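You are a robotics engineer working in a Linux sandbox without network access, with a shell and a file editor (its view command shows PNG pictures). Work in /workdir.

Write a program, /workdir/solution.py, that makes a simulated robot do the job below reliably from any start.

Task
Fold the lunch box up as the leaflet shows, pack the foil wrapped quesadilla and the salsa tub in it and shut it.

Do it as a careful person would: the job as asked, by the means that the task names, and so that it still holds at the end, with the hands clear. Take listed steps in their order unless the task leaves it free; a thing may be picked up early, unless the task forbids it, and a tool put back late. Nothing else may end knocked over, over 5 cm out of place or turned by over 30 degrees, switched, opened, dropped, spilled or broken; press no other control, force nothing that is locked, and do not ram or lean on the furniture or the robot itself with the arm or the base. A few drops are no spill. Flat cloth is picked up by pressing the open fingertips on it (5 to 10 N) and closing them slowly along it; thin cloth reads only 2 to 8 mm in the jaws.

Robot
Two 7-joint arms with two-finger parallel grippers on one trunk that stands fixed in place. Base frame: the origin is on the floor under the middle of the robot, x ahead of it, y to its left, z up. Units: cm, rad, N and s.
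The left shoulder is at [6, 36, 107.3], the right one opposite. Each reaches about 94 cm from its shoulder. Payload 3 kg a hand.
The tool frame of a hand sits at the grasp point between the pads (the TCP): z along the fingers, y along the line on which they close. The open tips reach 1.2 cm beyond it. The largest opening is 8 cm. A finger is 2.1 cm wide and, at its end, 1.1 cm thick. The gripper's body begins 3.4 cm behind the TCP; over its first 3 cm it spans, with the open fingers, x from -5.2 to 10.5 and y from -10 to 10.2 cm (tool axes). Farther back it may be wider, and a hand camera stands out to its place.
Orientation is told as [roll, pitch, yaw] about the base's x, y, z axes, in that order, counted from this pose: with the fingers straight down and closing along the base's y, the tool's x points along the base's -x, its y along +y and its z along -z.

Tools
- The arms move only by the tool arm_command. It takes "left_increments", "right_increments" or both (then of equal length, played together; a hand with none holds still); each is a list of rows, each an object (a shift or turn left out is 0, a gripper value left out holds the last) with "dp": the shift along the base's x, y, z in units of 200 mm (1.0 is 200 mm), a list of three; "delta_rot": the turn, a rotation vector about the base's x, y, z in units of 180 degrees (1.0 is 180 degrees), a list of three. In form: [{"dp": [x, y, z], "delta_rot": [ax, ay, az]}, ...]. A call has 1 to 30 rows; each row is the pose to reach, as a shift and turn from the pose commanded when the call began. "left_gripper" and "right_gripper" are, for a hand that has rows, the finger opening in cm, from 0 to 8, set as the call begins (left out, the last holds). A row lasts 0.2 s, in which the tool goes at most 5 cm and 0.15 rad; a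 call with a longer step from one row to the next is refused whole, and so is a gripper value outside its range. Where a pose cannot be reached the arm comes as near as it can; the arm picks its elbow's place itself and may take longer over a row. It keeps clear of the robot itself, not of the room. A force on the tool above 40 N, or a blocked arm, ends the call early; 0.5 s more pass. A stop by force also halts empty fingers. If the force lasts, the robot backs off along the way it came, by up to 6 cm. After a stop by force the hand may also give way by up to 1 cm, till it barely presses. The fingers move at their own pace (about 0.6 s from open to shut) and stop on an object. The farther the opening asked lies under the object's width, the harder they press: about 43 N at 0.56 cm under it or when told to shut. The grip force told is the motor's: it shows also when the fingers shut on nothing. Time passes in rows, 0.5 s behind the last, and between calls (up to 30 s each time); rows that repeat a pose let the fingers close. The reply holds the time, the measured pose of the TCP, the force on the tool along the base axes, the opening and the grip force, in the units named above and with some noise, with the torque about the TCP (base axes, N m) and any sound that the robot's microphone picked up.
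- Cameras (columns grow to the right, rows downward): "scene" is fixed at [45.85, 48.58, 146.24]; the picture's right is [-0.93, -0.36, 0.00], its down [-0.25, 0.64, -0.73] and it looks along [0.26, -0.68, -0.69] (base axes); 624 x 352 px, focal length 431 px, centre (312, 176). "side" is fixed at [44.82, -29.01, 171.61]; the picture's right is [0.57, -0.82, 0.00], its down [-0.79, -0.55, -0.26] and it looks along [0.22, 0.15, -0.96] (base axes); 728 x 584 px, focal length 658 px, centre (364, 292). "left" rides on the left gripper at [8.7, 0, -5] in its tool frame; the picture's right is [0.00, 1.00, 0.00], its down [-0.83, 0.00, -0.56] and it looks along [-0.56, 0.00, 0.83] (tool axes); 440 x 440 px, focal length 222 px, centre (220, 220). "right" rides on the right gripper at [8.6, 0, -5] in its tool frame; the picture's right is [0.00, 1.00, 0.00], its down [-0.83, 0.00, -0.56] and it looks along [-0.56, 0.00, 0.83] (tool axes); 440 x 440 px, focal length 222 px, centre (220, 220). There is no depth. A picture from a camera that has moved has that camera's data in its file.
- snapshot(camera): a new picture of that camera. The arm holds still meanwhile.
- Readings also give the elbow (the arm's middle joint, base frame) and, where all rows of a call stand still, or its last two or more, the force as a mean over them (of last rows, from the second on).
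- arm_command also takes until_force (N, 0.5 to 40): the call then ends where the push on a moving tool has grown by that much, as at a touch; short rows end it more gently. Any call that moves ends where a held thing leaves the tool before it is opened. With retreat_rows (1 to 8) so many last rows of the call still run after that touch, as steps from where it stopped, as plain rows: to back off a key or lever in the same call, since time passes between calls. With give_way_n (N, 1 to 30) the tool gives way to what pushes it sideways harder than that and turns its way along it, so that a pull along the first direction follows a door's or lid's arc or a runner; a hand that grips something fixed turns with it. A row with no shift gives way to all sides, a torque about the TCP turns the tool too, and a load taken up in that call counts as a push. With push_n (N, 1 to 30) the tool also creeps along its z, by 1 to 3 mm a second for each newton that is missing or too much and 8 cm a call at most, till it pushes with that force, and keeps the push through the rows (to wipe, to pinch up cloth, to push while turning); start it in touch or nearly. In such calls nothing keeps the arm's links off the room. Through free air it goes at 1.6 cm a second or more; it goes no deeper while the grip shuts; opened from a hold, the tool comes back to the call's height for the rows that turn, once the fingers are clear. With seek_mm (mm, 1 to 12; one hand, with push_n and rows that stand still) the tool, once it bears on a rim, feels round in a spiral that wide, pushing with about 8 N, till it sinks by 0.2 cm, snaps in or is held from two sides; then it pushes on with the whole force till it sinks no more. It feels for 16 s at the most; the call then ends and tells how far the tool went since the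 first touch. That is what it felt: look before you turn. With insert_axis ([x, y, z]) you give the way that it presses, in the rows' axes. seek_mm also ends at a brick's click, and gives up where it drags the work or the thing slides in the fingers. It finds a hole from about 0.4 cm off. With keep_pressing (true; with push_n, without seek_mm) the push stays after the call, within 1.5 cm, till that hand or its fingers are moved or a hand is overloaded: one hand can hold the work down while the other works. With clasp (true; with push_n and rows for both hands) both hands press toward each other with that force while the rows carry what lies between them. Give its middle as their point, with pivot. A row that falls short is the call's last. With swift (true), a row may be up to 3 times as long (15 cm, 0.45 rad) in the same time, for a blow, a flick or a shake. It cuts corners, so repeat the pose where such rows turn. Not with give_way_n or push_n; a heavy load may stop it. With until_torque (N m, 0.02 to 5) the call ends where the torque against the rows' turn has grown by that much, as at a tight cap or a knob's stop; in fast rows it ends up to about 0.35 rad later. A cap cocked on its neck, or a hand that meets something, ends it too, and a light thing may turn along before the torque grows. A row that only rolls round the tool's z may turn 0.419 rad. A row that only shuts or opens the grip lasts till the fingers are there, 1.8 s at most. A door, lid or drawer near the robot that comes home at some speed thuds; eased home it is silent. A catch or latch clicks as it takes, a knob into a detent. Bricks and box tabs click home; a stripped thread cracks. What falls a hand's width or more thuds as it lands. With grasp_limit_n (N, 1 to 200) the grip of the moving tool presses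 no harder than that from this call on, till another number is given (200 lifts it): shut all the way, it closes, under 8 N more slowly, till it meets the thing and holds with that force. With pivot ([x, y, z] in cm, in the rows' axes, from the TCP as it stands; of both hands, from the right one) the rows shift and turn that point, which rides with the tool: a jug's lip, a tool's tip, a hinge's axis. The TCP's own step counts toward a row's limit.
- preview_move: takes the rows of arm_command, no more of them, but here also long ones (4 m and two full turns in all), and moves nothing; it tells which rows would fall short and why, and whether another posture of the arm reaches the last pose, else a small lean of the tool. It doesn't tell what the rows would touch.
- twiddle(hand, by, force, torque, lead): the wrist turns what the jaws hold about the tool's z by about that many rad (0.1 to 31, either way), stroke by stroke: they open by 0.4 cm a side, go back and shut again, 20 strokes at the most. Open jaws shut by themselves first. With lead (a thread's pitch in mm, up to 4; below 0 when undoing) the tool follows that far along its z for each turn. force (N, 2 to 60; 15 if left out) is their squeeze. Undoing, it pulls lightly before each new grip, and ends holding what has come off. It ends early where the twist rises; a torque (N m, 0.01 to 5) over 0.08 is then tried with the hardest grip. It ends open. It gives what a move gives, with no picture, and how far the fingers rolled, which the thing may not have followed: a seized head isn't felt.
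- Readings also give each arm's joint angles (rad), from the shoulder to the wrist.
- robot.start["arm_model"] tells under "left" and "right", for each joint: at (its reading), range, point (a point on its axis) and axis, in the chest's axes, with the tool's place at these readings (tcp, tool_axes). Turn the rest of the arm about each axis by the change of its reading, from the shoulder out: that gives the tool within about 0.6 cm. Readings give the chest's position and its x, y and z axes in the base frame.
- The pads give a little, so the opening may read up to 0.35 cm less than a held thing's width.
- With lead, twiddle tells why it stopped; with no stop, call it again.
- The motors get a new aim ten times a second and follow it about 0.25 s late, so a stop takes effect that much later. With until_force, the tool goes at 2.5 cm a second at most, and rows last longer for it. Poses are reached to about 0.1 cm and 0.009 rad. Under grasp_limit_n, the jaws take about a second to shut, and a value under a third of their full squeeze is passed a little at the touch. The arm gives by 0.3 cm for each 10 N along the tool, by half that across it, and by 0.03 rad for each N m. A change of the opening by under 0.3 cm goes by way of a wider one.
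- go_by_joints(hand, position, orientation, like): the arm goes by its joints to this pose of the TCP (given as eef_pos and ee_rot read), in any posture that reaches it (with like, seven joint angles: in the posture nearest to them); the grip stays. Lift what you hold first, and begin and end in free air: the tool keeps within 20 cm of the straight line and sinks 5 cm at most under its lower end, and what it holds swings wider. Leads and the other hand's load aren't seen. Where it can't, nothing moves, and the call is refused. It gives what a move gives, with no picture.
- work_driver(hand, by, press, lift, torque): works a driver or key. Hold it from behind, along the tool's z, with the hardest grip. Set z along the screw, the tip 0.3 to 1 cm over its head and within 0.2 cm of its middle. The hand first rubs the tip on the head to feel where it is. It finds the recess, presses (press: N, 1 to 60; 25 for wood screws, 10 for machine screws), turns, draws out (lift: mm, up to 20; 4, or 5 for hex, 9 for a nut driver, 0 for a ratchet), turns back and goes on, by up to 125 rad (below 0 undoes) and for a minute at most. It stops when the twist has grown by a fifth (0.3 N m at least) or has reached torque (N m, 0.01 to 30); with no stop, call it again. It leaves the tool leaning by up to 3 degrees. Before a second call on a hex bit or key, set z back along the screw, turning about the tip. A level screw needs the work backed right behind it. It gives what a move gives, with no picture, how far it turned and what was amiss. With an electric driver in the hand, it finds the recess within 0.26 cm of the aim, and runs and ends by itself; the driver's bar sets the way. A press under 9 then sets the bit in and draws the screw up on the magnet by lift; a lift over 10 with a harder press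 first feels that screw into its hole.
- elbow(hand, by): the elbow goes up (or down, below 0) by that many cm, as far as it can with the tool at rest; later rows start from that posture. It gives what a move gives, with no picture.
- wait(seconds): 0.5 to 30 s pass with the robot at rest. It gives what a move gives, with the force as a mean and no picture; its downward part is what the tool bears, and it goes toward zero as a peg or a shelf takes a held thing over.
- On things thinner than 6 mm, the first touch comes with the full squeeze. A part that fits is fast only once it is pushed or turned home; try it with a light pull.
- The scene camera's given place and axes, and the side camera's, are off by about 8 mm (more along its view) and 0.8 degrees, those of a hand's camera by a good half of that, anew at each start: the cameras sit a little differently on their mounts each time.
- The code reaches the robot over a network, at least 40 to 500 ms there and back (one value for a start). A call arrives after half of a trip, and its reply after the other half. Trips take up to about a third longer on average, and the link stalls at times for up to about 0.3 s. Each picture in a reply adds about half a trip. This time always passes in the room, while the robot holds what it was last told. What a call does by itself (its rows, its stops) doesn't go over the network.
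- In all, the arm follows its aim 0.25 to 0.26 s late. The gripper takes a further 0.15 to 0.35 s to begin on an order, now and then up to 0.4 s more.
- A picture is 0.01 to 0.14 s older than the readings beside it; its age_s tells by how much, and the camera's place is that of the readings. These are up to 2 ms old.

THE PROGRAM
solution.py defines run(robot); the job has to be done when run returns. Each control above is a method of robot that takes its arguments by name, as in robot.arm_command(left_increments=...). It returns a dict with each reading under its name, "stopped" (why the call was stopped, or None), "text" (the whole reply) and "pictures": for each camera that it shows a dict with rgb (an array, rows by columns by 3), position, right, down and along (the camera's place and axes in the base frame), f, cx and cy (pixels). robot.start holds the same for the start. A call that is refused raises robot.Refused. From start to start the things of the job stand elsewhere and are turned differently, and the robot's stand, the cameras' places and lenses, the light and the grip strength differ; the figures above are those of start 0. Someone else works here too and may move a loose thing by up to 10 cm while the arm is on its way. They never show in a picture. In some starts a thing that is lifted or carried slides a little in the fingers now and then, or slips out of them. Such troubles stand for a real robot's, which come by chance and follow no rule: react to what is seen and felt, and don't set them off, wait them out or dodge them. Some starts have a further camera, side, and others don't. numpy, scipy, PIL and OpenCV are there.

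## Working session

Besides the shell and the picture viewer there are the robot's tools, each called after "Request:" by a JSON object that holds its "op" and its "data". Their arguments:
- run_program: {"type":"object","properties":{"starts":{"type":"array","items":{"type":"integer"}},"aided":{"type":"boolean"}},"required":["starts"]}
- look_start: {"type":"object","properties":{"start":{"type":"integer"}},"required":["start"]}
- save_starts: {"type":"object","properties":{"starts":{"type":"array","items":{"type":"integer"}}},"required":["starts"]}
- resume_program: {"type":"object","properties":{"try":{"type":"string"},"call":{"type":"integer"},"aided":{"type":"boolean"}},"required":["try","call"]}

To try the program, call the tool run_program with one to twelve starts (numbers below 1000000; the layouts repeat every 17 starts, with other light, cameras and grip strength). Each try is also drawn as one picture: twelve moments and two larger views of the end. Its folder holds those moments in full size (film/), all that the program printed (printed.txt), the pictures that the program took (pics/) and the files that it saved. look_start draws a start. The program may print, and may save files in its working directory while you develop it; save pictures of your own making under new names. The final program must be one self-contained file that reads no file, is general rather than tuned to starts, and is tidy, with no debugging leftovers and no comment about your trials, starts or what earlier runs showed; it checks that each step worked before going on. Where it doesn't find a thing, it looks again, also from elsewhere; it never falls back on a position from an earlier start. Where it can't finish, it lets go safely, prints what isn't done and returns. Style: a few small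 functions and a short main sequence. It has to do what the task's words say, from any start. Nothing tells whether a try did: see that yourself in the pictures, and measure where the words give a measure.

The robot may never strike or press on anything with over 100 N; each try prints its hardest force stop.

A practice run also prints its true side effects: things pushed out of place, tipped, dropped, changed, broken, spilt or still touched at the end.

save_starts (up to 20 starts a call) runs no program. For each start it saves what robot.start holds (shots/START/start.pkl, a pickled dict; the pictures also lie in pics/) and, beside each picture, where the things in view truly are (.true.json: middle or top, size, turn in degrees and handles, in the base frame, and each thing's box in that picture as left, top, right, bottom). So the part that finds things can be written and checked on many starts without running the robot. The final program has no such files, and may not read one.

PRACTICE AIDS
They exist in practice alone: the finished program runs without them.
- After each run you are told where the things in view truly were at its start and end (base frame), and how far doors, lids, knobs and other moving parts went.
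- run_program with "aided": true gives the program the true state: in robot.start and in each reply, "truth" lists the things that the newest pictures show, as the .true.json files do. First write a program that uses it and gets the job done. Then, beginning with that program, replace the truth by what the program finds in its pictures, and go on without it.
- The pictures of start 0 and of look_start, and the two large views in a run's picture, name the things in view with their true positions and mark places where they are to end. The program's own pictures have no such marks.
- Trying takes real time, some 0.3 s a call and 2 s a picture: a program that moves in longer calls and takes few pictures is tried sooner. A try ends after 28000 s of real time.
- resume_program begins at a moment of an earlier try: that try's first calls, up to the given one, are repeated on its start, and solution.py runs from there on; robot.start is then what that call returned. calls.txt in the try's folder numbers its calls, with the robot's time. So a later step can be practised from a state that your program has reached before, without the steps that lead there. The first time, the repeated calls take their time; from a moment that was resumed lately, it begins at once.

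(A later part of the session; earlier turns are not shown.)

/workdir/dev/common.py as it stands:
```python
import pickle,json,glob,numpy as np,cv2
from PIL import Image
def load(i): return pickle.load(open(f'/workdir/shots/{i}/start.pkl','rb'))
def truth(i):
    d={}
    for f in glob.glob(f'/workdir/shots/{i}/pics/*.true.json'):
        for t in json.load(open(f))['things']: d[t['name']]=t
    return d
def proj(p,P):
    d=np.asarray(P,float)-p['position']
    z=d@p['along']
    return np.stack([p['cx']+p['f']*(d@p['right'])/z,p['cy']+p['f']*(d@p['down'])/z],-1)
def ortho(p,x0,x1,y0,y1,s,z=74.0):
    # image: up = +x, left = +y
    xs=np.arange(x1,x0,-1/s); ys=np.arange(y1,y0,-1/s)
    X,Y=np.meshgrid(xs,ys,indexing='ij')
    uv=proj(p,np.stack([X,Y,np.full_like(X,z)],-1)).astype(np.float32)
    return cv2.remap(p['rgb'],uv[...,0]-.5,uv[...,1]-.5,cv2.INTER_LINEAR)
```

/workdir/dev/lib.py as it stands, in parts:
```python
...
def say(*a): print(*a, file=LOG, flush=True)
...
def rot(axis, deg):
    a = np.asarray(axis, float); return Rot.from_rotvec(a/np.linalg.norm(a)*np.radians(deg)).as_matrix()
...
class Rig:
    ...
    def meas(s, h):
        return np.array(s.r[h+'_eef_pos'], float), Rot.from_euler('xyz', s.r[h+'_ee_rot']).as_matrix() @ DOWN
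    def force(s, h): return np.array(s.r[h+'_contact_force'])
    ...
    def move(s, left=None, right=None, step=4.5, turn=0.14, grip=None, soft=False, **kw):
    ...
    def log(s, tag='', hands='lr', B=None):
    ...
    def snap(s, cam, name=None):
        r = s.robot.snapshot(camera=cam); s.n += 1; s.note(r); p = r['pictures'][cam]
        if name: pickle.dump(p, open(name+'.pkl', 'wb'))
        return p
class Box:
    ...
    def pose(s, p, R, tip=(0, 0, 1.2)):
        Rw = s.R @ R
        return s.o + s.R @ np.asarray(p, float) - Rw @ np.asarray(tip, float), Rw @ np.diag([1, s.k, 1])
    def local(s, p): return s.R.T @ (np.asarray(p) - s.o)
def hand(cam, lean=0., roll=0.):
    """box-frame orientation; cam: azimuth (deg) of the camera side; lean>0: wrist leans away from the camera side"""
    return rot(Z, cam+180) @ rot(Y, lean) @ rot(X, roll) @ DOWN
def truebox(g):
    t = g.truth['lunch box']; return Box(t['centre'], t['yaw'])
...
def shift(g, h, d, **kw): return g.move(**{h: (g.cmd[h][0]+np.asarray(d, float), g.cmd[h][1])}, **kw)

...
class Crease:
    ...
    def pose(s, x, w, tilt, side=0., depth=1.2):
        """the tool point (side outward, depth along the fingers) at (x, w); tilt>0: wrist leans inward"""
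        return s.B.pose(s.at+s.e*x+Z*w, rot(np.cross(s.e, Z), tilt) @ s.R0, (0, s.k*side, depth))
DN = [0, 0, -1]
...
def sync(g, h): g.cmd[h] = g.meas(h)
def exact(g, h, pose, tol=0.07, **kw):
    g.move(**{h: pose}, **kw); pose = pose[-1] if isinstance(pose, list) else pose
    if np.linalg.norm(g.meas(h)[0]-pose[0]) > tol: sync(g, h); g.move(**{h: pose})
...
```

View /workdir/runs/069_start14/pics/193_right.png

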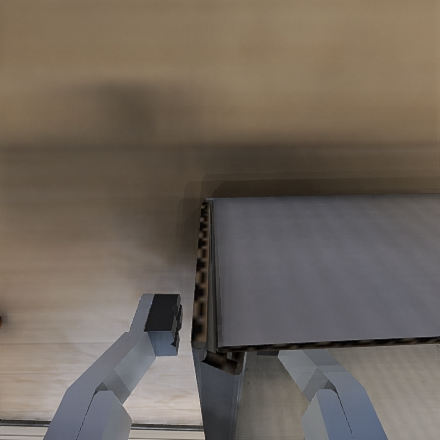

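View /workdir/runs/069_start14/film.png

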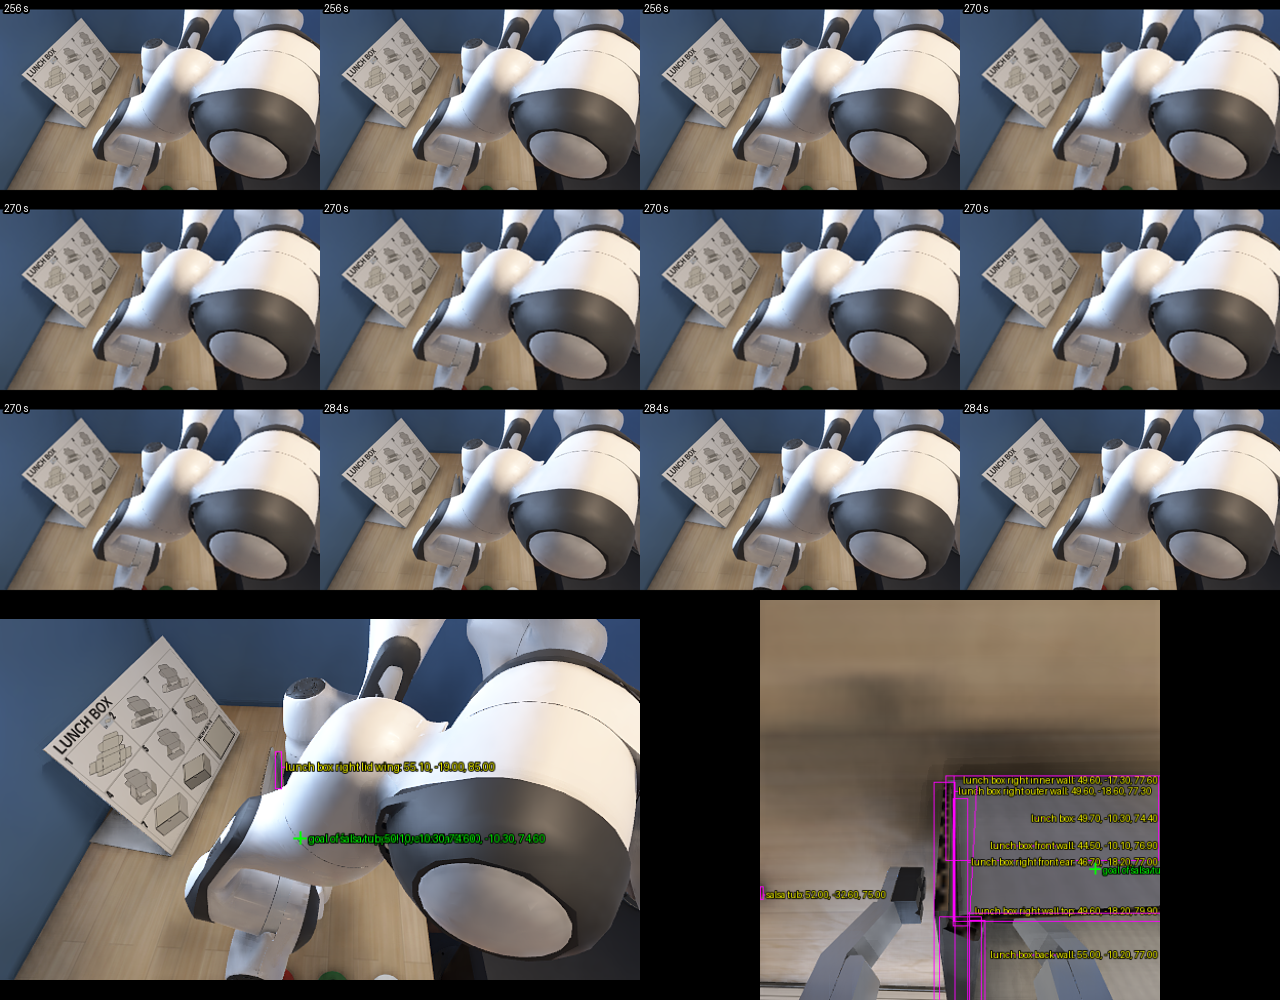

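```bash
cd /workdir; python3 -c "
import sys; sys.path.insert(0,'dev')
from common import *
for i in (14,0):
  t=truth(i)
  for n,x in t.items():
    if 'lunch' in n and ('right' in n or n=='lunch box' or 'tuck' in n or 'lid' in n or 'front wall' in n): print(i,n,{k:v for k,v in x.items() if k not in ('name','box')})
"; cat runs/069_start14/printed.txt | head -30; cat dev/outline.py
```

```text
14 lunch box {'centre': [46.8, -7.0, 74.1], 'size': [16.6, 10.5, 0.3], 'yaw': -74.0, 'tilt': 0, 'foot_top_z': [74.0, 74.3]}
14 lunch box right inner wall {'centre': [51.4, -22.9, 74.1], 'handles': [[51.9, -24.6, 74.1]], 'moves': 'turns', 'axis': [-0.96, -0.28, 0.0], 'pivot': [50.8, -20.5, 74.1], 'now': 0.0, 'shut_open': [90.0, 0.0]}
14 lunch box right wall top {'centre': [50.7, -20.2, 74.1], 'moves': 'turns', 'axis': [-0.96, -0.28, 0.0], 'pivot': [50.6, -19.9, 74.1], 'now': 0.0, 'shut_open': [90.0, 0.0]}
14 lunch box right front ear {'centre': [42.3, -19.0, 74.1], 'handles': [[43.2, -20.6, 74.1]], 'moves': 'turns', 'axis': [-0.96, -0.28, 0.0], 'pivot': [41.5, -16.8, 74.1], 'now': -0.0, 'shut_open': [90.0, 0.0]}
14 lunch box front wall {'centre': [39.4, -9.1, 74.1], 'moves': 'turns', 'axis': [-0.28, 0.96, 0.0], 'pivot': [41.8, -8.4, 74.1], 'now': 0.0, 'shut_open': [90.0, 0.0]}
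14 lunch box right outer wall {'centre': [49.9, -17.4, 74.1], 'moves': 'turns', 'axis': [-0.96, -0.28, 0.0], 'pivot': [49.1, -15.0, 74.1], 'now': -0.0, 'shut_open': [90.0, 0.0]}
0 lunch box {'centre': [60.2, -11.8, 74.1], 'size': [16.6, 10.5, 0.3], 'yaw': -30.0, 'tilt': 0, 'foot_top_z': [74.0, 74.3]}
0 lunch box left lid wing {'centre': [60.2, 6.2, 74.1], 'handles': [[59.4, 7.9, 74.1]], 'moves': 'turns', 'axis': [0.5, 0.86, 0.0], 'pivot': [61.6, 5.0, 74.1], 'now': 0.0, 'shut_open': [90.0, 0.0]}
0 lunch box lid {'centre': [67.9, 1.5, 74.1], 'moves': 'turns', 'axis': [0.86, -0.5, 0.0], 'pivot': [65.4, -2.9, 74.1], 'now': -0.0, 'shut_open': [90.0, 0.0]}
0 lunch box tuck flap {'centre': [71.6, 7.8, 74.1], 'handles': [[72.3, 9.0, 74.1]], 'moves': 'turns', 'axis': [0.86, -0.5, 0.0], 'pivot': [70.5, 5.9, 74.1], 'now': -0.0, 'shut_open': [90.0, 0.0]}
0 lunch box front wall {'centre': [56.3, -18.5, 74.1], 'moves': 'turns', 'axis': [-0.86, 0.5, 0.0], 'pivot': [57.5, -16.4, 74.1], 'now': 0.0, 'shut_open': [90.0, 0.0]}
import sys; sys.path.insert(0,'/workdir/dev')
from common import *
def boxortho(p,c,yaw,s=25,z=74.3):
    us=np.arange(-21,21,1/s); vs=np.arange(27,-13,-1/s)
    U,V=np.meshgrid(us,vs)
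    a=np.radians(yaw)
    P=np.stack([c[0]+U*np.cos(a)-V*np.sin(a),c[1]+U*np.sin(a)+V*np.cos(a),np.full_like(U,z)],-1)
    uv=proj(p,P).astype(np.float32)
    return cv2.remap(p['rgb'],uv[...,0]-.5,uv[...,1]-.5,cv2.INTER_CUBIC)
if __name__=='__main__':
    for i in range(17):
        T=truth(i); b=T['lunch box']; c=np.array(b['centre'][:2])
        ax=[t['axis'] for n,t in T.items() if 'axis' in t]
        a=np.radians(b['yaw']); M=np.array([[np.cos(a),np.sin(a)],[-np.sin(a),np.cos(a)]])
        if i in (0,1,4,13):
          for n,t in T.items():
            if 'pivot' in t: print(i,n,(M@(np.array(t['pivot'][:2])-c)).round(2),(M@(np.array(t['centre'][:2])-c)).round(2),t['shut_open'])
    i=5;T=truth(i); b=T['lunch box']
    im=boxortho(load(i)['pictures']['side'],b['centre'],b['yaw']).copy()
    Image.fromarray(im).save('/tmp/a.png')
```

```bash
cd /workdir; cat > dev/e19.py <<'EOF'
def snd(g):
    s = [l for l in g.r['text'].split('\n') if 'ound' in l or 'lick' in l]
    say('    gf', g.r['right_grasp_force'], s or '')
def run(robot):
    g = Rig(robot)
    try:
        g.log('start'); B = truebox(g)
        g.move(right=[g.cmd['right']]*2, grip=1.5); sync(g, 'right'); sync(g, 'left')
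        g.move(left=[g.cmd['left']]*3, grip=5.8, push_n=15, insert_axis=DN, keep_pressing=True); g.log('closer', B=B); snd(g)
        for gap in (.88, .75):
            g.move(right=[g.cmd['right']]*2, grip=1.4); sync(g, 'right')
            exact(g, 'right', B.pose((8, -1, 1.15), hand(270, 0, 0)), step=.3)
            g.move(right=[g.cmd['right']]*3, grip=gap); g.log(f'gap {gap}', 'r', B=B); snd(g)
            if gap == .88: g.snap('left')
            for P in (15, 30):
                g.move(right=[g.cmd['right']]*12, push_n=P, soft=True); g.log(f'push {P}', 'r', B=B); snd(g)
            g.snap('left')
        g.move(right=[g.cmd['right']]*3, grip=3); g.log('open', B=B); snd(g); g.snap('left')
    except Halt: say([l for l in g.r['text'].split('\n') if 'lean' in l])
EOF
./mk.sh dev/drag.py dev/s2.py dev/s3.py dev/s4.py dev/s5.py dev/e19.py; cat mk.sh lg.sh
```

```text
#!/bin/bash
cd /workdir; cat dev/lib.py "$@" > solution.py; python3 -m py_compile solution.py
#!/bin/bash
cd /workdir; d=$(ls -d runs/* | tail -${1:-1}); for x in $d; do echo $x; cat $x/log.txt; done
```

Request:
{"op": "resume_program", "data": {"try": "064_start14", "call": 137, "aided": true}}

```text
start 14: the program ran to its end; ended at 288 s after 19 calls; force stops 0; side effects: lunch left front ear is still touched; lunch back is still touched; lunch right roll is still touched; lunch right inner is still touched; picture: runs/070_start14/film.png
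truly, at the start (base frame, cm): lunch box middle [46.8, -7.0, 74.1], turned -74.0 degrees; foil wrapped quesadilla middle [40.9, -37.6, 74.8], turned -6.0 degrees; lunch box inside top [47.2, -6.9, 74.3], turned -74.0 degrees; salsa tub middle [51.3, -33.1, 75.0], turned -116.0 degrees; lunch box left wall top middle [43.0, 6.3, 74.1], turned to 0.0 degrees (shut 90.0, open 0.0); lunch box left outer wall middle [43.8, 3.5, 74.1], turned to -0.0 degrees (shut 90.0, open 0.0); lunch box left inner wall middle [42.2, 9.0, 74.1], turned to 0.0 degrees (shut 90.0, open 0.0); lunch box left front ear middle [36.6, 0.8, 74.1], turned to -0.0 degrees (shut 90.0, open 0.0); lunch box right inner wall middle [51.4, -22.9, 74.1], turned to 0.0 degrees (shut 90.0, open 0.0); lunch box left back ear middle [51.3, 5.0, 74.1], turned to 0.0 degrees (shut 90.0, open 0.0); lunch box right wall top middle [50.7, -20.2, 74.1], turned to 0.0 degrees (shut 90.0, open 0.0); lunch box right front ear middle [42.3, -19.0, 74.1], turned to -0.0 degrees (shut 90.0, open 0.0); lunch box front wall middle [39.4, -9.1, 74.1], turned to 0.0 degrees (shut 90.0, open 0.0); green lid middle [41.8, 21.2, 75.2], turned 90.0 degrees; lunch box right outer wall middle [49.9, -17.4, 74.1], turned to -0.0 degrees (shut 90.0, open 0.0); lunch box back wall middle [54.3, -4.8, 74.1], turned to -0.0 degrees (shut 90.0, open 0.0)
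truly, at the end (base frame, cm): lunch box middle [49.7, -10.3, 74.1], turned -91.0 degrees; foil wrapped quesadilla middle [40.9, -37.6, 74.8], turned -6.0 degrees; lunch box inside top [50.1, -10.3, 74.3], turned -91.0 degrees; salsa tub middle [52.0, -32.6, 75.0], turned -124.0 degrees; lunch box right outer wall middle [49.6, -18.7, 76.7], turned to 89.8 degrees (shut 90.0, open 0.0); lunch box right inner wall middle [49.6, -17.5, 77.1], turned to 98.5 degrees (shut 90.0, open 0.0); lunch box right front ear middle [46.7, -18.3, 76.5], turned to 89.5 degrees (shut 90.0, open 0.0); lunch box left back ear middle [53.2, -1.0, 76.6], turned to 54.5 degrees (shut 90.0, open 0.0); lunch box right wall top middle [49.6, -18.3, 79.4], turned to 68.6 degrees (shut 90.0, open 0.0); lunch box right back ear middle [52.6, -18.4, 76.6], turned to 89.5 degrees (shut 90.0, open 0.0); lunch box left outer wall middle [49.8, 0.6, 74.2], turned to 1.0 degrees (shut 90.0, open 0.0); lunch box left front ear middle [46.8, -1.8, 76.5], turned to 76.6 degrees (shut 90.0, open 0.0); lunch box left lid wing middle [55.2, -1.3, 84.4], turned to 0.7 degrees (shut 90.0, open 0.0); lunch box back wall middle [55.0, -10.4, 76.7], turned to 88.6 degrees (shut 90.0, open 0.0); lunch box front wall middle [44.5, -10.3, 76.7], turned to 91.7 degrees (shut 90.0, open 0.0); lunch box right lid wing middle [55.1, -19.4, 84.4], turned to -0.3 degrees (shut 90.0, open 0.0)
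truly, parts that move: lunch box left wall top turns from 90 (shut) to 0 (open) degrees: 0 at the start, 0 to 0 on the way, 0 at the end; lunch box left outer wall turns from 90 (shut) to 0 (open) degrees: -0 at the start, -0 to 1.2 on the way, 1 at the end; lunch box left inner wall turns from 90 (shut) to 0 (open) degrees: 0 at the start, 0 to 0 on the way, 0 at the end; lunch box left front ear turns from 90 (shut) to 0 (open) degrees: -0 at the start, -0 to 78.2 on the way, 76.6 at the end; lunch box right inner wall turns from 90 (shut) to 0 (open) degrees: 0 at the start, 0 to 113.4 on the way, 98.5 at the end; lunch box left back ear turns from 90 (shut) to 0 (open) degrees: 0 at the start, 0 to 54.5 on the way, 54.5 at the end; lunch box right wall top turns from 90 (shut) to 0 (open) degrees: 0 at the start, 0 to 71.2 on the way, 68.6 at the end; lunch box right front ear turns from 90 (shut) to 0 (open) degrees: -0 at the start, -0 to 89.6 on the way, 89.5 at the end
```

```bash
cd /workdir; ./lg.sh; ls runs/070_start14/pics
```

```text
runs/070_start14
[0] start: l[52.34 -1.96 78.62] F[1.1 -0.4 13.8] g6.22 r[48.89 -18.25 77.06] F[0.0 -2.4 -0.6] g0.87 | BW=87 FW=92 LBE=54 LFE=77 RBE=90 RFE=90 RIW=110 ROW=90 RWT=70 @49.7,-10.3,-90
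[2] closer: l[-8.29 2.56 4.58] F[1.6 -0.2 14.9] g5.88 r[7.84 -0.82 3.17] F[-1.8 0.2 -1.0] g1.49 | BW=90 FW=92 LBE=54 LFE=78 RBE=89 RFE=90 RIW=106 ROW=89 RWT=68 @49.7,-10.3,-90 tilt1
    gf 0.9 
[6] gap 0.88: r[7.97 -1.07 2.33] F[-2.7 0.4 -0.3] g0.94 | BW=90 FW=92 LBE=54 LFE=78 RBE=90 RFE=90 RIW=113 ROW=90 RWT=66 @49.7,-10.3,-90
    gf 2.2 
[8] push 15: r[7.97 -1.04 1.99] F[0.2 -4.5 14.3] g0.95 | BW=90 FW=92 LBE=54 LFE=77 RBE=90 RFE=90 RIW=111 ROW=90 RWT=69 @49.7,-10.3,-90
    gf 3.2 
[9] push 30: r[7.96 -0.88 1.82] F[5.0 -0.5 29.2] g1.00 | BW=90 FW=92 LBE=54 LFE=77 RBE=90 RFE=90 RIW=108 ROW=90 RWT=71 @49.8,-10.3,-90
    gf 3.0 
[14] gap 0.75: r[7.99 -1.04 1.95] F[3.5 6.2 18.8] g0.92 e[-0.01 -0.04 -0.40] 0.6d | BW=89 FW=92 LBE=54 LFE=77 RBE=90 RFE=90 RIW=110 ROW=90 RWT=70 @49.7,-10.3,-90
    gf 5.3 
[15] push 15: r[8.00 -1.12 1.98] F[1.4 2.9 15.7] g0.92 | BW=89 FW=92 LBE=54 LFE=77 RBE=90 RFE=90 RIW=110 ROW=90 RWT=70 @49.7,-10.3,-91
    gf 5.9 
[16] push 30: r[8.00 -1.06 1.82] F[3.7 2.2 29.2] g0.92 | BW=89 FW=92 LBE=54 LFE=77 RBE=90 RFE=90 RIW=109 ROW=90 RWT=71 @49.7,-10.3,-91
    gf 5.3 
[18] open: l[-8.33 2.64 4.46] F[0.3 1.5 15.1] g5.84 r[8.03 -1.11 2.12] F[1.4 -0.5 4.7] g3.05 e[0.03 -0.05 0.30] 0.2d | BW=89 FW=92 LBE=54 LFE=77 RBE=90 RFE=90 RIW=99 ROW=90 RWT=69 @49.7,-10.3,-91
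    gf 0.2 
182_left.json
182_left.png
186_left.json
186_left.png
193_left.json
193_left.png
196_left.json
196_left.png
```

```bash
cd /workdir; python3 -c "
from PIL import Image
import glob
fs=sorted(glob.glob('runs/070_start14/pics/*.png'))
ims=[Image.open(f) for f in fs]
W=Image.new('RGB',(1400,1200))
W.paste(ims[0].resize((600,600)),(0,0))
for i,im in enumerate([ims[0],ims[2],ims[3]]):
    W.paste(im.crop((130,90,330,210)).resize((700,420),Image.LANCZOS),(700,i*400))
W.save('/tmp/a.png')"
```

```text
(no output)
```

View /tmp/a.png

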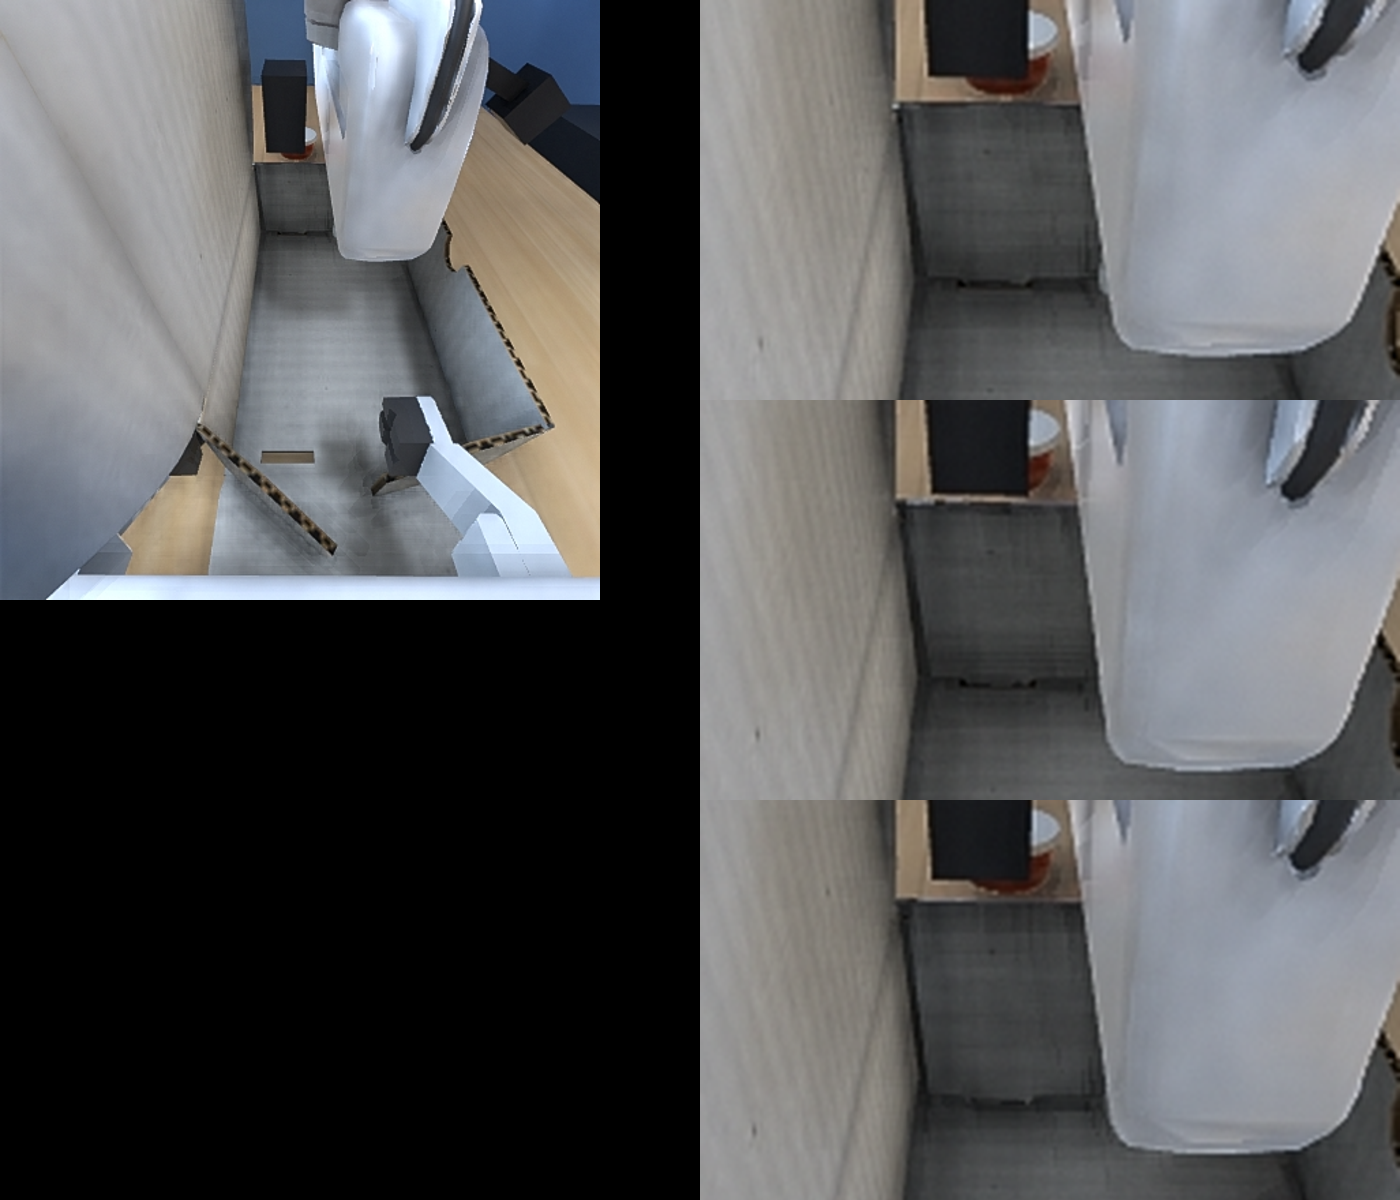

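```bash
cd /workdir; python3 -c "
import sys,json; sys.path.insert(0,'dev')
from common import *
D={}
for i in range(17):
  T=truth(i); b=T['lunch box']; c=np.array(b['centre'][:2]); a=np.radians(b['yaw']); M=np.array([[np.cos(a),np.sin(a)],[-np.sin(a),np.cos(a)]])
  for n,t in T.items():
    if 'pivot' in t:
      k=n.replace('left ','').replace('right ','')
      D.setdefault(k,[]).append(np.abs(np.r_[M@(np.array(t['pivot'][:2])-c),M@(np.array(t['centre'][:2])-c)]))
for k,v in D.items(): print(k,len(v),np.mean(v,0).round(3))
j=json.load(open('runs/070_start14/pics/193_left.json')); print(j)
"; ls runs/070_start14/pics; tail -5 runs/070_start14/calls.txt
```

```text
lunch box back ear 24 [ 8.004  7.879 10.272  7.669]
lunch box inner wall 23 [14.106  0.074 16.61   0.069]
lunch box wall top 23 [13.439  0.063 13.791  0.074]
lunch box outer wall 25 [ 8.327  0.05  10.902  0.064]
lunch box lid wing 23 [ 7.203 15.271  9.041 15.544]
lunch box front ear 23 [ 8.002  7.872 10.281  7.66 ]
lunch box back wall 14 [0.031 5.27  0.049 7.822]
lunch box lid 11 [ 0.048 10.346  0.076 15.437]
lunch box tuck flap 8 [ 0.082 20.52   0.077 22.734]
lunch box front wall 12 [0.04  5.255 0.052 7.758]
{'position': [52.55, 0.66, 88.26], 'right': [-0.9996, 0.0129, 0.0224], 'down': [-0.0048, 0.7589, -0.6512], 'along': [-0.0254, -0.6511, -0.7586], 'f': 222.3, 'cx': 220.0, 'cy': 220.0, 'age_s': 0.022}
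182_left.json
182_left.png
186_left.json
186_left.png
193_left.json
193_left.png
196_left.json
196_left.png
152 282.0 s arm_command
153 285.0 s arm_command
154 285.2 s snapshot
155 287.9 s arm_command
156 288.1 s snapshot
```

```bash
cd /workdir; cat > dev/e19.py <<'EOF'
def snd(g):
    s = [l for l in g.r['text'].split('\n') if not l.startswith(('left_', 'right_', 'time_s', 'chest', 'stops so'))]
    t = g.truth
    say('    gf', g.r['right_grasp_force'], [t['lunch box '+n]['now'] for n in ('right outer wall', 'right wall top', 'right inner wall', 'front wall', 'back wall')], ' '.join(s)[:200])
def run(robot):
    g = Rig(robot)
    try:
        g.log('start'); B = truebox(g); say(g.r['text']); say(g.r.keys())
        g.move(right=[g.cmd['right']]*2, grip=1.9); sync(g, 'right'); sync(g, 'left')
        g.move(left=[g.cmd['left']]*3, grip=5.8, push_n=15, insert_axis=DN, keep_pressing=True); g.log('closer', B=B); snd(g)
        exact(g, 'right', B.pose((7.6, -1, 1.15), hand(270, 0, 0)), step=.3)
        g.move(right=[g.cmd['right']]*12, push_n=25, soft=True); g.log('push', 'r', B=B); snd(g)
        for i in range(8):
            p, R = g.cmd['right']
            g.move(right=[(p+B.R @ X*d, R) for d in np.linspace(.03, .25, 8)], push_n=25); g.log('scan', 'r', B=B); snd(g)
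        g.snap('left')
    except Halt: say([l for l in g.r['text'].split('\n') if 'lean' in l])
EOF
./mk.sh dev/drag.py dev/s2.py dev/s3.py dev/s4.py dev/s5.py dev/e19.py
```

```text
(no output)
```

Request:
{"op": "resume_program", "data": {"try": "064_start14", "call": 137, "aided": true}}

```text
start 14: the program ran to its end; ended at 285 s after 14 calls; force stops 0; side effects: lunch left front ear is still touched; lunch back is still touched; lunch right side is still touched; lunch right roll is still touched; lunch right inner is still touched; picture: runs/071_start14/film.png
truly, at the start (base frame, cm): lunch box middle [46.8, -7.0, 74.1], turned -74.0 degrees; foil wrapped quesadilla middle [40.9, -37.6, 74.8], turned -6.0 degrees; lunch box inside top [47.2, -6.9, 74.3], turned -74.0 degrees; salsa tub middle [51.3, -33.1, 75.0], turned -116.0 degrees; lunch box left wall top middle [43.0, 6.3, 74.1], turned to 0.0 degrees (shut 90.0, open 0.0); lunch box left outer wall middle [43.8, 3.5, 74.1], turned to -0.0 degrees (shut 90.0, open 0.0); lunch box left inner wall middle [42.2, 9.0, 74.1], turned to 0.0 degrees (shut 90.0, open 0.0); lunch box left front ear middle [36.6, 0.8, 74.1], turned to -0.0 degrees (shut 90.0, open 0.0); lunch box right inner wall middle [51.4, -22.9, 74.1], turned to 0.0 degrees (shut 90.0, open 0.0); lunch box left back ear middle [51.3, 5.0, 74.1], turned to 0.0 degrees (shut 90.0, open 0.0); lunch box right wall top middle [50.7, -20.2, 74.1], turned to 0.0 degrees (shut 90.0, open 0.0); lunch box right front ear middle [42.3, -19.0, 74.1], turned to -0.0 degrees (shut 90.0, open 0.0); lunch box front wall middle [39.4, -9.1, 74.1], turned to 0.0 degrees (shut 90.0, open 0.0); green lid middle [41.8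, 21.2, 75.2], turned 90.0 degrees; lunch box right outer wall middle [49.9, -17.4, 74.1], turned to -0.0 degrees (shut 90.0, open 0.0); lunch box back wall middle [54.3, -4.8, 74.1], turned to -0.0 degrees (shut 90.0, open 0.0)
truly, at the end (base frame, cm): lunch box middle [49.8, -11.2, 74.1], turned -90.0 degrees; foil wrapped quesadilla middle [40.9, -37.6, 74.8], turned -6.0 degrees; lunch box inside top [50.2, -11.2, 74.3], turned -90.0 degrees; salsa tub middle [52.0, -32.6, 75.0], turned -124.0 degrees; lunch box right outer wall middle [49.8, -19.5, 76.7], turned to 89.1 degrees (shut 90.0, open 0.0); lunch box right inner wall middle [49.8, -18.5, 77.0], turned to 97.7 degrees (shut 90.0, open 0.0); lunch box right front ear middle [46.9, -19.2, 76.5], turned to 89.4 degrees (shut 90.0, open 0.0); lunch box left back ear middle [53.2, -1.9, 76.6], turned to 54.5 degrees (shut 90.0, open 0.0); lunch box right wall top middle [49.8, -19.2, 79.3], turned to 74.1 degrees (shut 90.0, open 0.0); lunch box right back ear middle [52.8, -19.2, 76.6], turned to 89.4 degrees (shut 90.0, open 0.0); lunch box left outer wall middle [49.8, -0.3, 74.2], turned to 1.0 degrees (shut 90.0, open 0.0); lunch box left front ear middle [46.7, -2.2, 76.5], turned to 65.1 degrees (shut 90.0, open 0.0); lunch box left lid wing middle [55.0, -2.1, 84.4], turned to 1.0 degrees (shut 90.0, open 0.0); lunch box front wall middle [44.6, -11.2, 76.7], turned to 91.7 degrees (shut 90.0, open 0.0); lunch box back wall middle [55.0, -11.2, 76.7], turned to 90.0 degrees (shut 90.0, open 0.0); lunch box right lid wing middle [55.1, -20.2, 84.4], turned to -0.3 degrees (shut 90.0, open 0.0)
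truly, parts that move: lunch box left wall top turns from 90 (shut) to 0 (open) degrees: 0 at the start, 0 to 0 on the way, 0 at the end; lunch box left outer wall turns from 90 (shut) to 0 (open) degrees: -0 at the start, -0 to 1.2 on the way, 1 at the end; lunch box left inner wall turns from 90 (shut) to 0 (open) degrees: 0 at the start, 0 to 0 on the way, 0 at the end; lunch box left front ear turns from 90 (shut) to 0 (open) degrees: -0 at the start, -0 to 78.2 on the way, 65.1 at the end; lunch box right inner wall turns from 90 (shut) to 0 (open) degrees: 0 at the start, 0 to 110.2 on the way, 97.7 at the end; lunch box left back ear turns from 90 (shut) to 0 (open) degrees: 0 at the start, 0 to 54.5 on the way, 54.5 at the end; lunch box right wall top turns from 90 (shut) to 0 (open) degrees: 0 at the start, 0 to 75.4 on the way, 74.1 at the end; lunch box right front ear turns from 90 (shut) to 0 (open) degrees: -0 at the start, -0 to 89.5 on the way, 89.4 at the end
```

```bash
cd /workdir; ./lg.sh
```

```text
runs/071_start14
[0] start: l[52.34 -1.96 78.62] F[1.1 -0.4 13.8] g6.22 r[48.89 -18.25 77.06] F[0.0 -2.4 -0.6] g0.87 | BW=87 FW=92 LBE=54 LFE=77 RBE=90 RFE=90 RIW=110 ROW=90 RWT=70 @49.7,-10.3,-90
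time_s: 258.1
left_eef_pos: [52.34, -1.96, 78.62]
left_ee_rot: [0.082, 1.307, 1.637]
left_contact_force: [1.1, -0.4, 13.8]
left_mean force: [0.99, -0.01, 15.05]
left_still pressing with: 15
left_wrist_torque: [0.06, 0.62, 0.0]
left_finger_gap: 6.22
left_grasp_force: 0.0
left_joint angles: [0.45, 0.733, -0.021, 2.061, 1.88, 1.197, 0.37]
left_elbow: [30.71, 24.33, 125.3]
right_eef_pos: [48.89, -18.25, 77.06]
right_ee_rot: [0.007, -0.004, -0.005]
right_contact_force: [0.0, -2.4, -0.6]
right_mean force: [0.39, -1.52, -0.23]
right_wrist_torque: [-0.4, -0.03, -0.08]
right_finger_gap: 0.87
right_grasp_force: 36.8
right_joint angles: [0.88, 0.461, -0.386, 2.452, 0.606, 0.304, -0.047]
right_elbow: [21.92, -22.09, 132.4]
right joints allow a turn about the tool's z of: [2.443, -4.887]
chest position: [-0.0, -0.0, 107.31]
chest axes: [[1.0, 0.0, 0.0002], [0.0, 1.0, 0.0], [-0.0002, 0.0, 1.0]]
dict_keys(['stopped', 'text', 'time_s', 'left_eef_pos', 'left_ee_rot', 'left_contact_force', 'left_mean force', 'left_still pressing with', 'left_wrist_torque', 'left_finger_gap', 'left_grasp_force', 'left_joint angles', 'left_elbow', 'right_eef_pos', 'right_ee_rot', 'right_contact_force', 'right_mean force', 'right_wrist_torque', 'right_finger_gap', 'right_grasp_force', 'right_joint angles', 'right_elbow', "right joints allow a turn about the tool's z of", 'chest position', 'chest axes', 'truth', 'pictures', 'arm_model'])
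[2] closer: l[-8.29 2.56 4.58] F[1.6 -0.2 14.9] g5.88 r[7.84 -0.82 3.17] F[-1.7 0.1 -1.0] g1.89 | BW=90 FW=92 LBE=54 LFE=78 RBE=89 RFE=89 RIW=103 ROW=89 RWT=67 @49.7,-10.3,-90 tilt1
    gf 0.8 [89.1, 66.8, 103.1, 91.7, 90.0] left joints allow a turn about the tool's z of: [4.014, -1.745]
[5] push: r[7.54 -0.98 1.90] F[3.0 -6.9 26.4] g1.91 | BW=90 FW=92 LBE=54 LFE=78 RBE=89 RFE=89 RIW=94 ROW=89 RWT=75 @49.7,-10.3,-90
    gf 1.3 [88.9, 75.1, 94.2, 91.7, 89.9] right joints allow a turn about the tool's z of: [2.443, -4.887]
[6] scan: r[7.56 -0.97 1.93] F[-4.4 -3.4 25.8] g1.92 | BW=90 FW=92 LBE=54 LFE=78 RBE=89 RFE=89 RIW=94 ROW=89 RWT=75 @49.7,-10.3,-90
    gf 1.1 [88.9, 75.4, 94.0, 91.7, 89.9] right joints allow a turn about the tool's z of: [2.443, -4.887]
[7] scan: r[7.58 -0.96 1.93] F[-8.5 -3.2 24.7] g1.92 | BW=90 FW=92 LBE=54 LFE=77 RBE=89 RFE=89 RIW=94 ROW=89 RWT=75 @49.7,-10.3,-90
    gf 1.3 [88.9, 75.4, 94.2, 91.7, 89.9] right joints allow a turn about the tool's z of: [2.443, -4.887]
[8] scan: r[7.63 -0.94 1.93] F[-13.6 -2.1 24.6] g1.92 | BW=90 FW=92 LBE=54 LFE=77 RBE=89 RFE=89 RIW=94 ROW=89 RWT=75 @49.7,-10.3,-90
    gf 1.2 [88.9, 75.3, 94.4, 91.7, 89.9] right joints allow a turn about the tool's z of: [2.443, -4.887]
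[9] scan: r[7.73 -0.94 1.93] F[-16.7 -4.2 25.6] g1.92 | BW=90 FW=92 LBE=54 LFE=76 RBE=89 RFE=89 RIW=95 ROW=89 RWT=75 @49.7,-10.4,-90
    gf 1.2 [88.9, 75.3, 94.7, 91.7, 89.9] right joints allow a turn about the tool's z of: [2.443, -4.887]
[10] scan: r[7.93 -0.90 1.93] F[-18.9 -0.7 23.9] g1.92 | BW=90 FW=92 LBE=54 LFE=74 RBE=89 RFE=89 RIW=95 ROW=89 RWT=75 @49.7,-10.6,-90
    gf 1.5 [88.9, 75.2, 95.0, 91.7, 89.9] right joints allow a turn about the tool's z of: [2.443, -4.887]
[11] scan: r[8.15 -0.90 1.95] F[-19.8 -1.0 26.8] g1.92 | BW=90 FW=92 LBE=54 LFE=72 RBE=89 RFE=89 RIW=95 ROW=89 RWT=75 @49.8,-10.8,-90
    gf 1.7 [88.9, 75.1, 95.3, 91.7, 89.9] right joints allow a turn about the tool's z of: [2.443, -4.887]
[12] scan: r[8.64 -0.88 1.82] F[-14.1 -3.9 23.3] g1.94 | BW=90 FW=92 LBE=54 LFE=66 RBE=89 RFE=89 RIW=96 ROW=89 RWT=75 @49.8,-11.2,-90
    gf 2.3 [89.0, 74.8, 96.5, 91.7, 89.9] right joints allow a turn about the tool's z of: [2.618, -4.887]
[13] scan: r[8.73 -0.84 1.82] F[-14.6 -0.3 26.4] g2.01 | BW=90 FW=92 LBE=54 LFE=65 RBE=89 RFE=89 RIW=98 ROW=89 RWT=74 @49.8,-11.2,-90
    gf 5.0 [89.1, 74.2, 97.5, 91.7, 90.0] right joints allow a turn about the tool's z of: [2.618, -4.887]
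```

```bash
cd /workdir; cat > /tmp/o.py <<'EOF'
import sys,json; sys.path.insert(0,'/workdir/dev')
from common import *
def pic(f):
    j=json.load(open(f+'.json')); j={k:np.array(v) for k,v in j.items()}; j['rgb']=np.array(Image.open(f+'.png').convert('RGB')); return j
def orth(p,c,yaw,u0,u1,v0,v1,s,z=74.3):
    U,V=np.meshgrid(np.arange(u0,u1,1/s),np.arange(v1,v0,-1/s)); a=np.radians(yaw)
    P=np.stack([c[0]+U*np.cos(a)-V*np.sin(a),c[1]+U*np.sin(a)+V*np.cos(a),np.full_like(U,z)],-1)
    uv=proj(p,P).astype(np.float32); im=cv2.remap(p['rgb'],uv[...,0]-.5,uv[...,1]-.5,cv2.INTER_CUBIC)
    im=np.clip(im*1.6,0,255).astype(np.uint8)
    for u in np.arange(np.ceil(u0*2)/2,u1,.5):
        x=int((u-u0)*s); cv2.line(im,(x,0),(x,10),(255,0,0),1); cv2.putText(im,f'{u:g}',(x-10,24),0,.35,(255,0,0),1)
    for v in np.arange(np.ceil(v0),v1,1):
        y=int((v1-v)*s); cv2.line(im,(0,y),(10,y),(255,0,0),1); cv2.putText(im,f'{v:g}',(12,y+4),0,.35,(255,0,0),1)
    return im
if __name__=='__main__':
  ims=[orth(pic('runs/070_start14/pics/182_left'),(49.7,-10.3),-90,-10,-6,-1,6.5,90)]
  for n in (182,186,193,196): ims.append(orth(pic(f'runs/070_start14/pics/{n}_left'),(49.7,-10.3),-90,6,9,-1,6.5,90))
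  Image.fromarray(np.hstack(ims)).save('/tmp/a.png')
EOF
python3 /tmp/o.py
```

```text
(no output)
```

View /tmp/a.png

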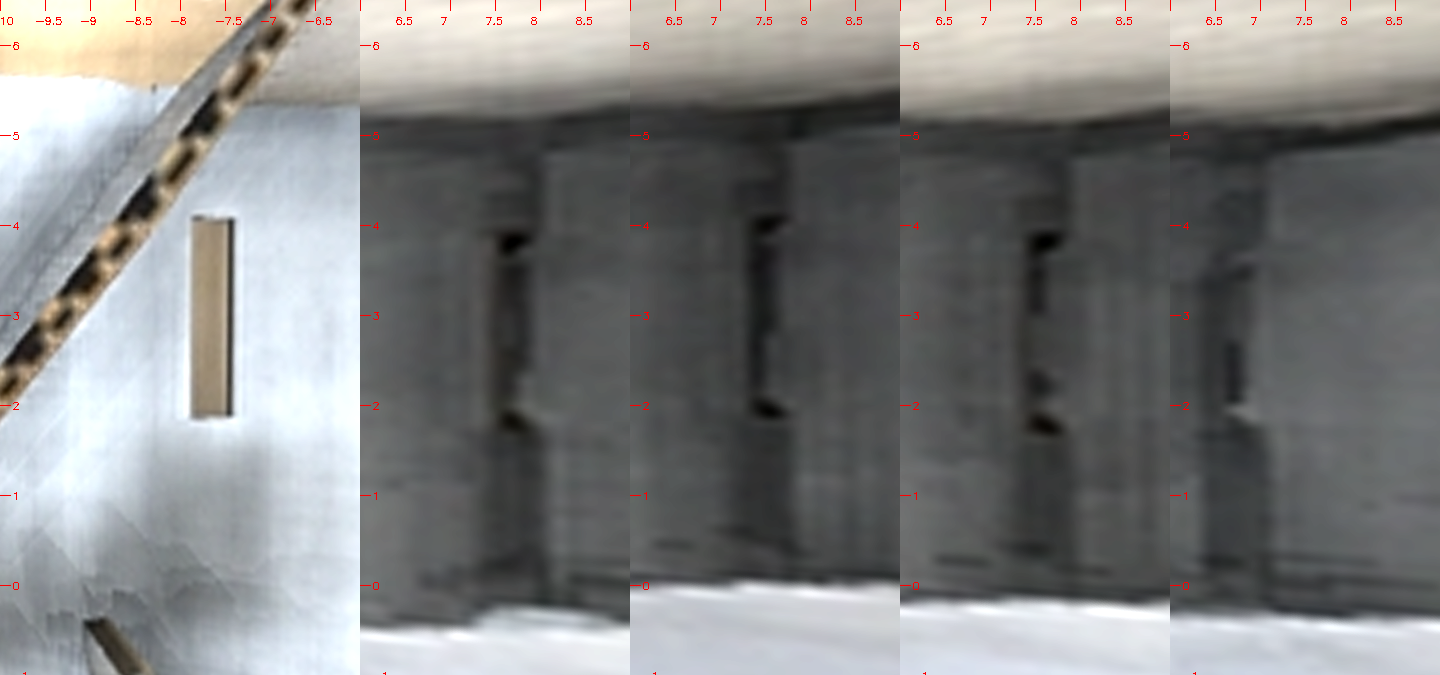

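```bash
cd /workdir; cat > dev/e19.py <<'EOF'
def snd(g, tag):
    s = [l for l in g.r['text'].split('\n') if not l.startswith(('left', 'right', 'time_s', 'chest', 'stops so'))]
    t = g.truth; B = truebox(g)
    say(tag, B.local(g.meas('right')[0]), B.R.T @ g.force('right'), 'g', g.r['right_finger_gap'], 'gf', g.r['right_grasp_force'], [t['lunch box '+n]['now'] for n in ('right outer wall', 'right wall top', 'right inner wall', 'front wall', 'back wall')], ' '.join(s)[:200])
def run(robot):
    g = Rig(robot)
    try:
        B = truebox(g)
        g.move(right=[g.cmd['right']]*2, grip=1.4); sync(g, 'right'); sync(g, 'left')
        g.move(left=[g.cmd['left']]*3, grip=5.8, push_n=15, insert_axis=DN, keep_pressing=True); snd(g, 'closer')
        exact(g, 'right', B.pose((8, -1, 1.15), hand(270, 0, 0)), step=.3)
        g.move(right=[g.cmd['right']]*3, grip=.85); snd(g, 'pinch')
        g.move(right=[g.cmd['right']]*12, push_n=28); snd(g, 'push')
        for ax, a in ((B.R @ X, 2), (Z, 1.5), (B.R @ Y, 2)):
            p, R = g.cmd['right']
            g.move(right=[(p, rot(ax, a*s) @ R) for s in (1, 1, -1, -1)*4+(0, 0)], push_n=28, soft=True); snd(g, 'dither')
        sync(g, 'left'); shift(g, 'left', Z*.1, step=.1); snd(g, 'clamp up'); shift(g, 'left', Z*.2, step=.1); snd(g, 'clamp up'); shift(g, 'left', Z*.1, step=.1); snd(g, 'clamp up')
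        g.move(right=[g.cmd['right']]*8, push_n=30); snd(g, 'push')
        for i in range(4):
            if not shift(g, 'right', -Z*.35, step=.1, soft=True): break
            snd(g, 'down')
        snd(g, 'end'); g.snap('left')
    except Halt: say([l for l in g.r['text'].split('\n') if 'lean' in l])
EOF
./mk.sh dev/drag.py dev/s2.py dev/s3.py dev/s4.py dev/s5.py dev/e19.py
```

```text
(no output)
```

Request:
{"op": "resume_program", "data": {"try": "064_start14", "call": 137, "aided": true}}

```text
start 14: the program ran to its end; ended at 289 s after 15 calls; force stops 1, the hardest at 44 N; side effects: lunch left front ear is still touched; lunch right side is still touched; lunch right roll is still touched; lunch right inner is still touched; picture: runs/072_start14/film.png
truly, at the start (base frame, cm): lunch box middle [46.8, -7.0, 74.1], turned -74.0 degrees; foil wrapped quesadilla middle [40.9, -37.6, 74.8], turned -6.0 degrees; lunch box inside top [47.2, -6.9, 74.3], turned -74.0 degrees; salsa tub middle [51.3, -33.1, 75.0], turned -116.0 degrees; lunch box left wall top middle [43.0, 6.3, 74.1], turned to 0.0 degrees (shut 90.0, open 0.0); lunch box left outer wall middle [43.8, 3.5, 74.1], turned to -0.0 degrees (shut 90.0, open 0.0); lunch box left inner wall middle [42.2, 9.0, 74.1], turned to 0.0 degrees (shut 90.0, open 0.0); lunch box left front ear middle [36.6, 0.8, 74.1], turned to -0.0 degrees (shut 90.0, open 0.0); lunch box right inner wall middle [51.4, -22.9, 74.1], turned to 0.0 degrees (shut 90.0, open 0.0); lunch box left back ear middle [51.3, 5.0, 74.1], turned to 0.0 degrees (shut 90.0, open 0.0); lunch box right wall top middle [50.7, -20.2, 74.1], turned to 0.0 degrees (shut 90.0, open 0.0); lunch box right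 front ear middle [42.3, -19.0, 74.1], turned to -0.0 degrees (shut 90.0, open 0.0); lunch box front wall middle [39.4, -9.1, 74.1], turned to 0.0 degrees (shut 90.0, open 0.0); green lid middle [41.8, 21.2, 75.2], turned 90.0 degrees; lunch box right outer wall middle [49.9, -17.4, 74.1], turned to -0.0 degrees (shut 90.0, open 0.0); lunch box back wall middle [54.3, -4.8, 74.1], turned to -0.0 degrees (shut 90.0, open 0.0)
truly, at the end (base frame, cm): lunch box middle [49.8, -10.3, 74.1], turned -89.0 degrees; foil wrapped quesadilla middle [40.9, -37.6, 74.8], turned -6.0 degrees; lunch box inside top [50.2, -10.3, 74.3], turned -89.0 degrees; salsa tub middle [52.0, -32.6, 75.0], turned -124.0 degrees; lunch box right outer wall middle [49.9, -18.6, 76.7], turned to 89.9 degrees (shut 90.0, open 0.0); lunch box right inner wall middle [49.9, -18.0, 77.0], turned to 109.3 degrees (shut 90.0, open 0.0); lunch box right front ear middle [47.0, -18.3, 76.5], turned to 89.5 degrees (shut 90.0, open 0.0); lunch box left back ear middle [53.1, -0.9, 76.6], turned to 54.5 degrees (shut 90.0, open 0.0); lunch box right wall top middle [49.9, -18.3, 79.4], turned to 70.4 degrees (shut 90.0, open 0.0); lunch box right back ear middle [52.9, -18.3, 76.6], turned to 89.5 degrees (shut 90.0, open 0.0); lunch box left outer wall middle [49.7, 0.6, 74.2], turned to 0.9 degrees (shut 90.0, open 0.0); lunch box left front ear middle [46.7, -1.8, 76.5], turned to 76.1 degrees (shut 90.0, open 0.0); lunch box left lid wing middle [55.1, -1.2, 84.4], turned to -0.1 degrees (shut 90.0, open 0.0); lunch box back wall middle [55.1, -10.2, 76.7], turned to 89.5 degrees (shut 90.0, open 0.0); lunch box front wall middle [44.6, -10.3, 76.7], turned to 91.7 degrees (shut 90.0, open 0.0);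 lunch box lid middle [55.2, -10.2, 84.3], turned to -0.1 degrees (shut 90.0, open 0.0)
truly, parts that move: lunch box left wall top turns from 90 (shut) to 0 (open) degrees: 0 at the start, 0 to 0 on the way, 0 at the end; lunch box left outer wall turns from 90 (shut) to 0 (open) degrees: -0 at the start, -0 to 1.2 on the way, 0.9 at the end; lunch box left inner wall turns from 90 (shut) to 0 (open) degrees: 0 at the start, 0 to 0 on the way, 0 at the end; lunch box left front ear turns from 90 (shut) to 0 (open) degrees: -0 at the start, -0 to 78.2 on the way, 76.1 at the end; lunch box right inner wall turns from 90 (shut) to 0 (open) degrees: 0 at the start, 0 to 113.2 on the way, 109.3 at the end; lunch box left back ear turns from 90 (shut) to 0 (open) degrees: 0 at the start, 0 to 54.5 on the way, 54.5 at the end; lunch box right wall top turns from 90 (shut) to 0 (open) degrees: 0 at the start, 0 to 71.4 on the way, 70.4 at the end; lunch box right front ear turns from 90 (shut) to 0 (open) degrees: -0 at the start, -0 to 89.6 on the way, 89.5 at the end
```

```bash
cd /workdir; ./lg.sh
```

```text
runs/072_start14
closer [ 7.84 -0.82  3.17] [-1.8  0.1 -1. ] g 1.39 gf 0.9 [89.5, 67.8, 106.1, 91.7, 90.0] 
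pinch [ 8.02 -0.91  2.34] [-1.3  -0.22 -0.7 ] g 0.91 gf 3.5 [90.1, 66.7, 113.2, 91.7, 89.7] 
push [ 8.04 -0.95  1.83] [ 3.5 -1.6 27.1] g 0.94 gf 5.1 [89.9, 70.8, 109.1, 91.7, 89.7] 
dither [ 8.02 -0.95  1.82] [ 0.9 -9.5 26.5] g 0.95 gf 5.1 [89.8, 71.2, 108.6, 91.7, 89.7] 
dither [ 8.   -0.86  1.82] [ 3.  -0.7 30.6] g 0.99 gf 5.4 [89.9, 71.2, 108.6, 91.7, 89.7] 
dither [ 8.   -0.85  1.83] [ 2.6 -4.2 29.4] g 0.99 gf 6.3 [89.8, 71.3, 108.2, 91.7, 89.7] 
clamp up [ 8.01 -0.84  1.83] [ 5.3  3.4 27.6] g 0.92 gf 5.2 [89.8, 71.4, 108.5, 91.7, 89.7] 
clamp up [ 8.01 -0.83  1.83] [ 3.2  6.1 26.9] g 0.92 gf 4.9 [89.8, 71.3, 108.6, 91.7, 89.6] 
clamp up [ 8.01 -0.83  1.83] [ 5.   5.3 25.8] g 0.92 gf 5.0 [89.9, 71.2, 108.7, 91.7, 89.6] 
push [ 8.   -0.84  1.82] [ 3.6 -5.1 29.4] g 0.92 gf 5.2 [89.8, 71.3, 108.6, 91.7, 89.6] 
   STOP stopped in row 4 (right hand): the force on the tool passed its limit at 44 N (the readings are from after the stop); the commanded pose is now the measured one
end [ 7.97 -0.87  2.05] [0.11 0.5  9.3 ] g 0.92 gf 5.2 [89.9, 70.5, 109.1, 91.7, 89.5] stopped in row 4 (right hand): the force on the tool passed its limit at 44 N (the readings are from after the stop); the commanded pose is now the measured one
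```

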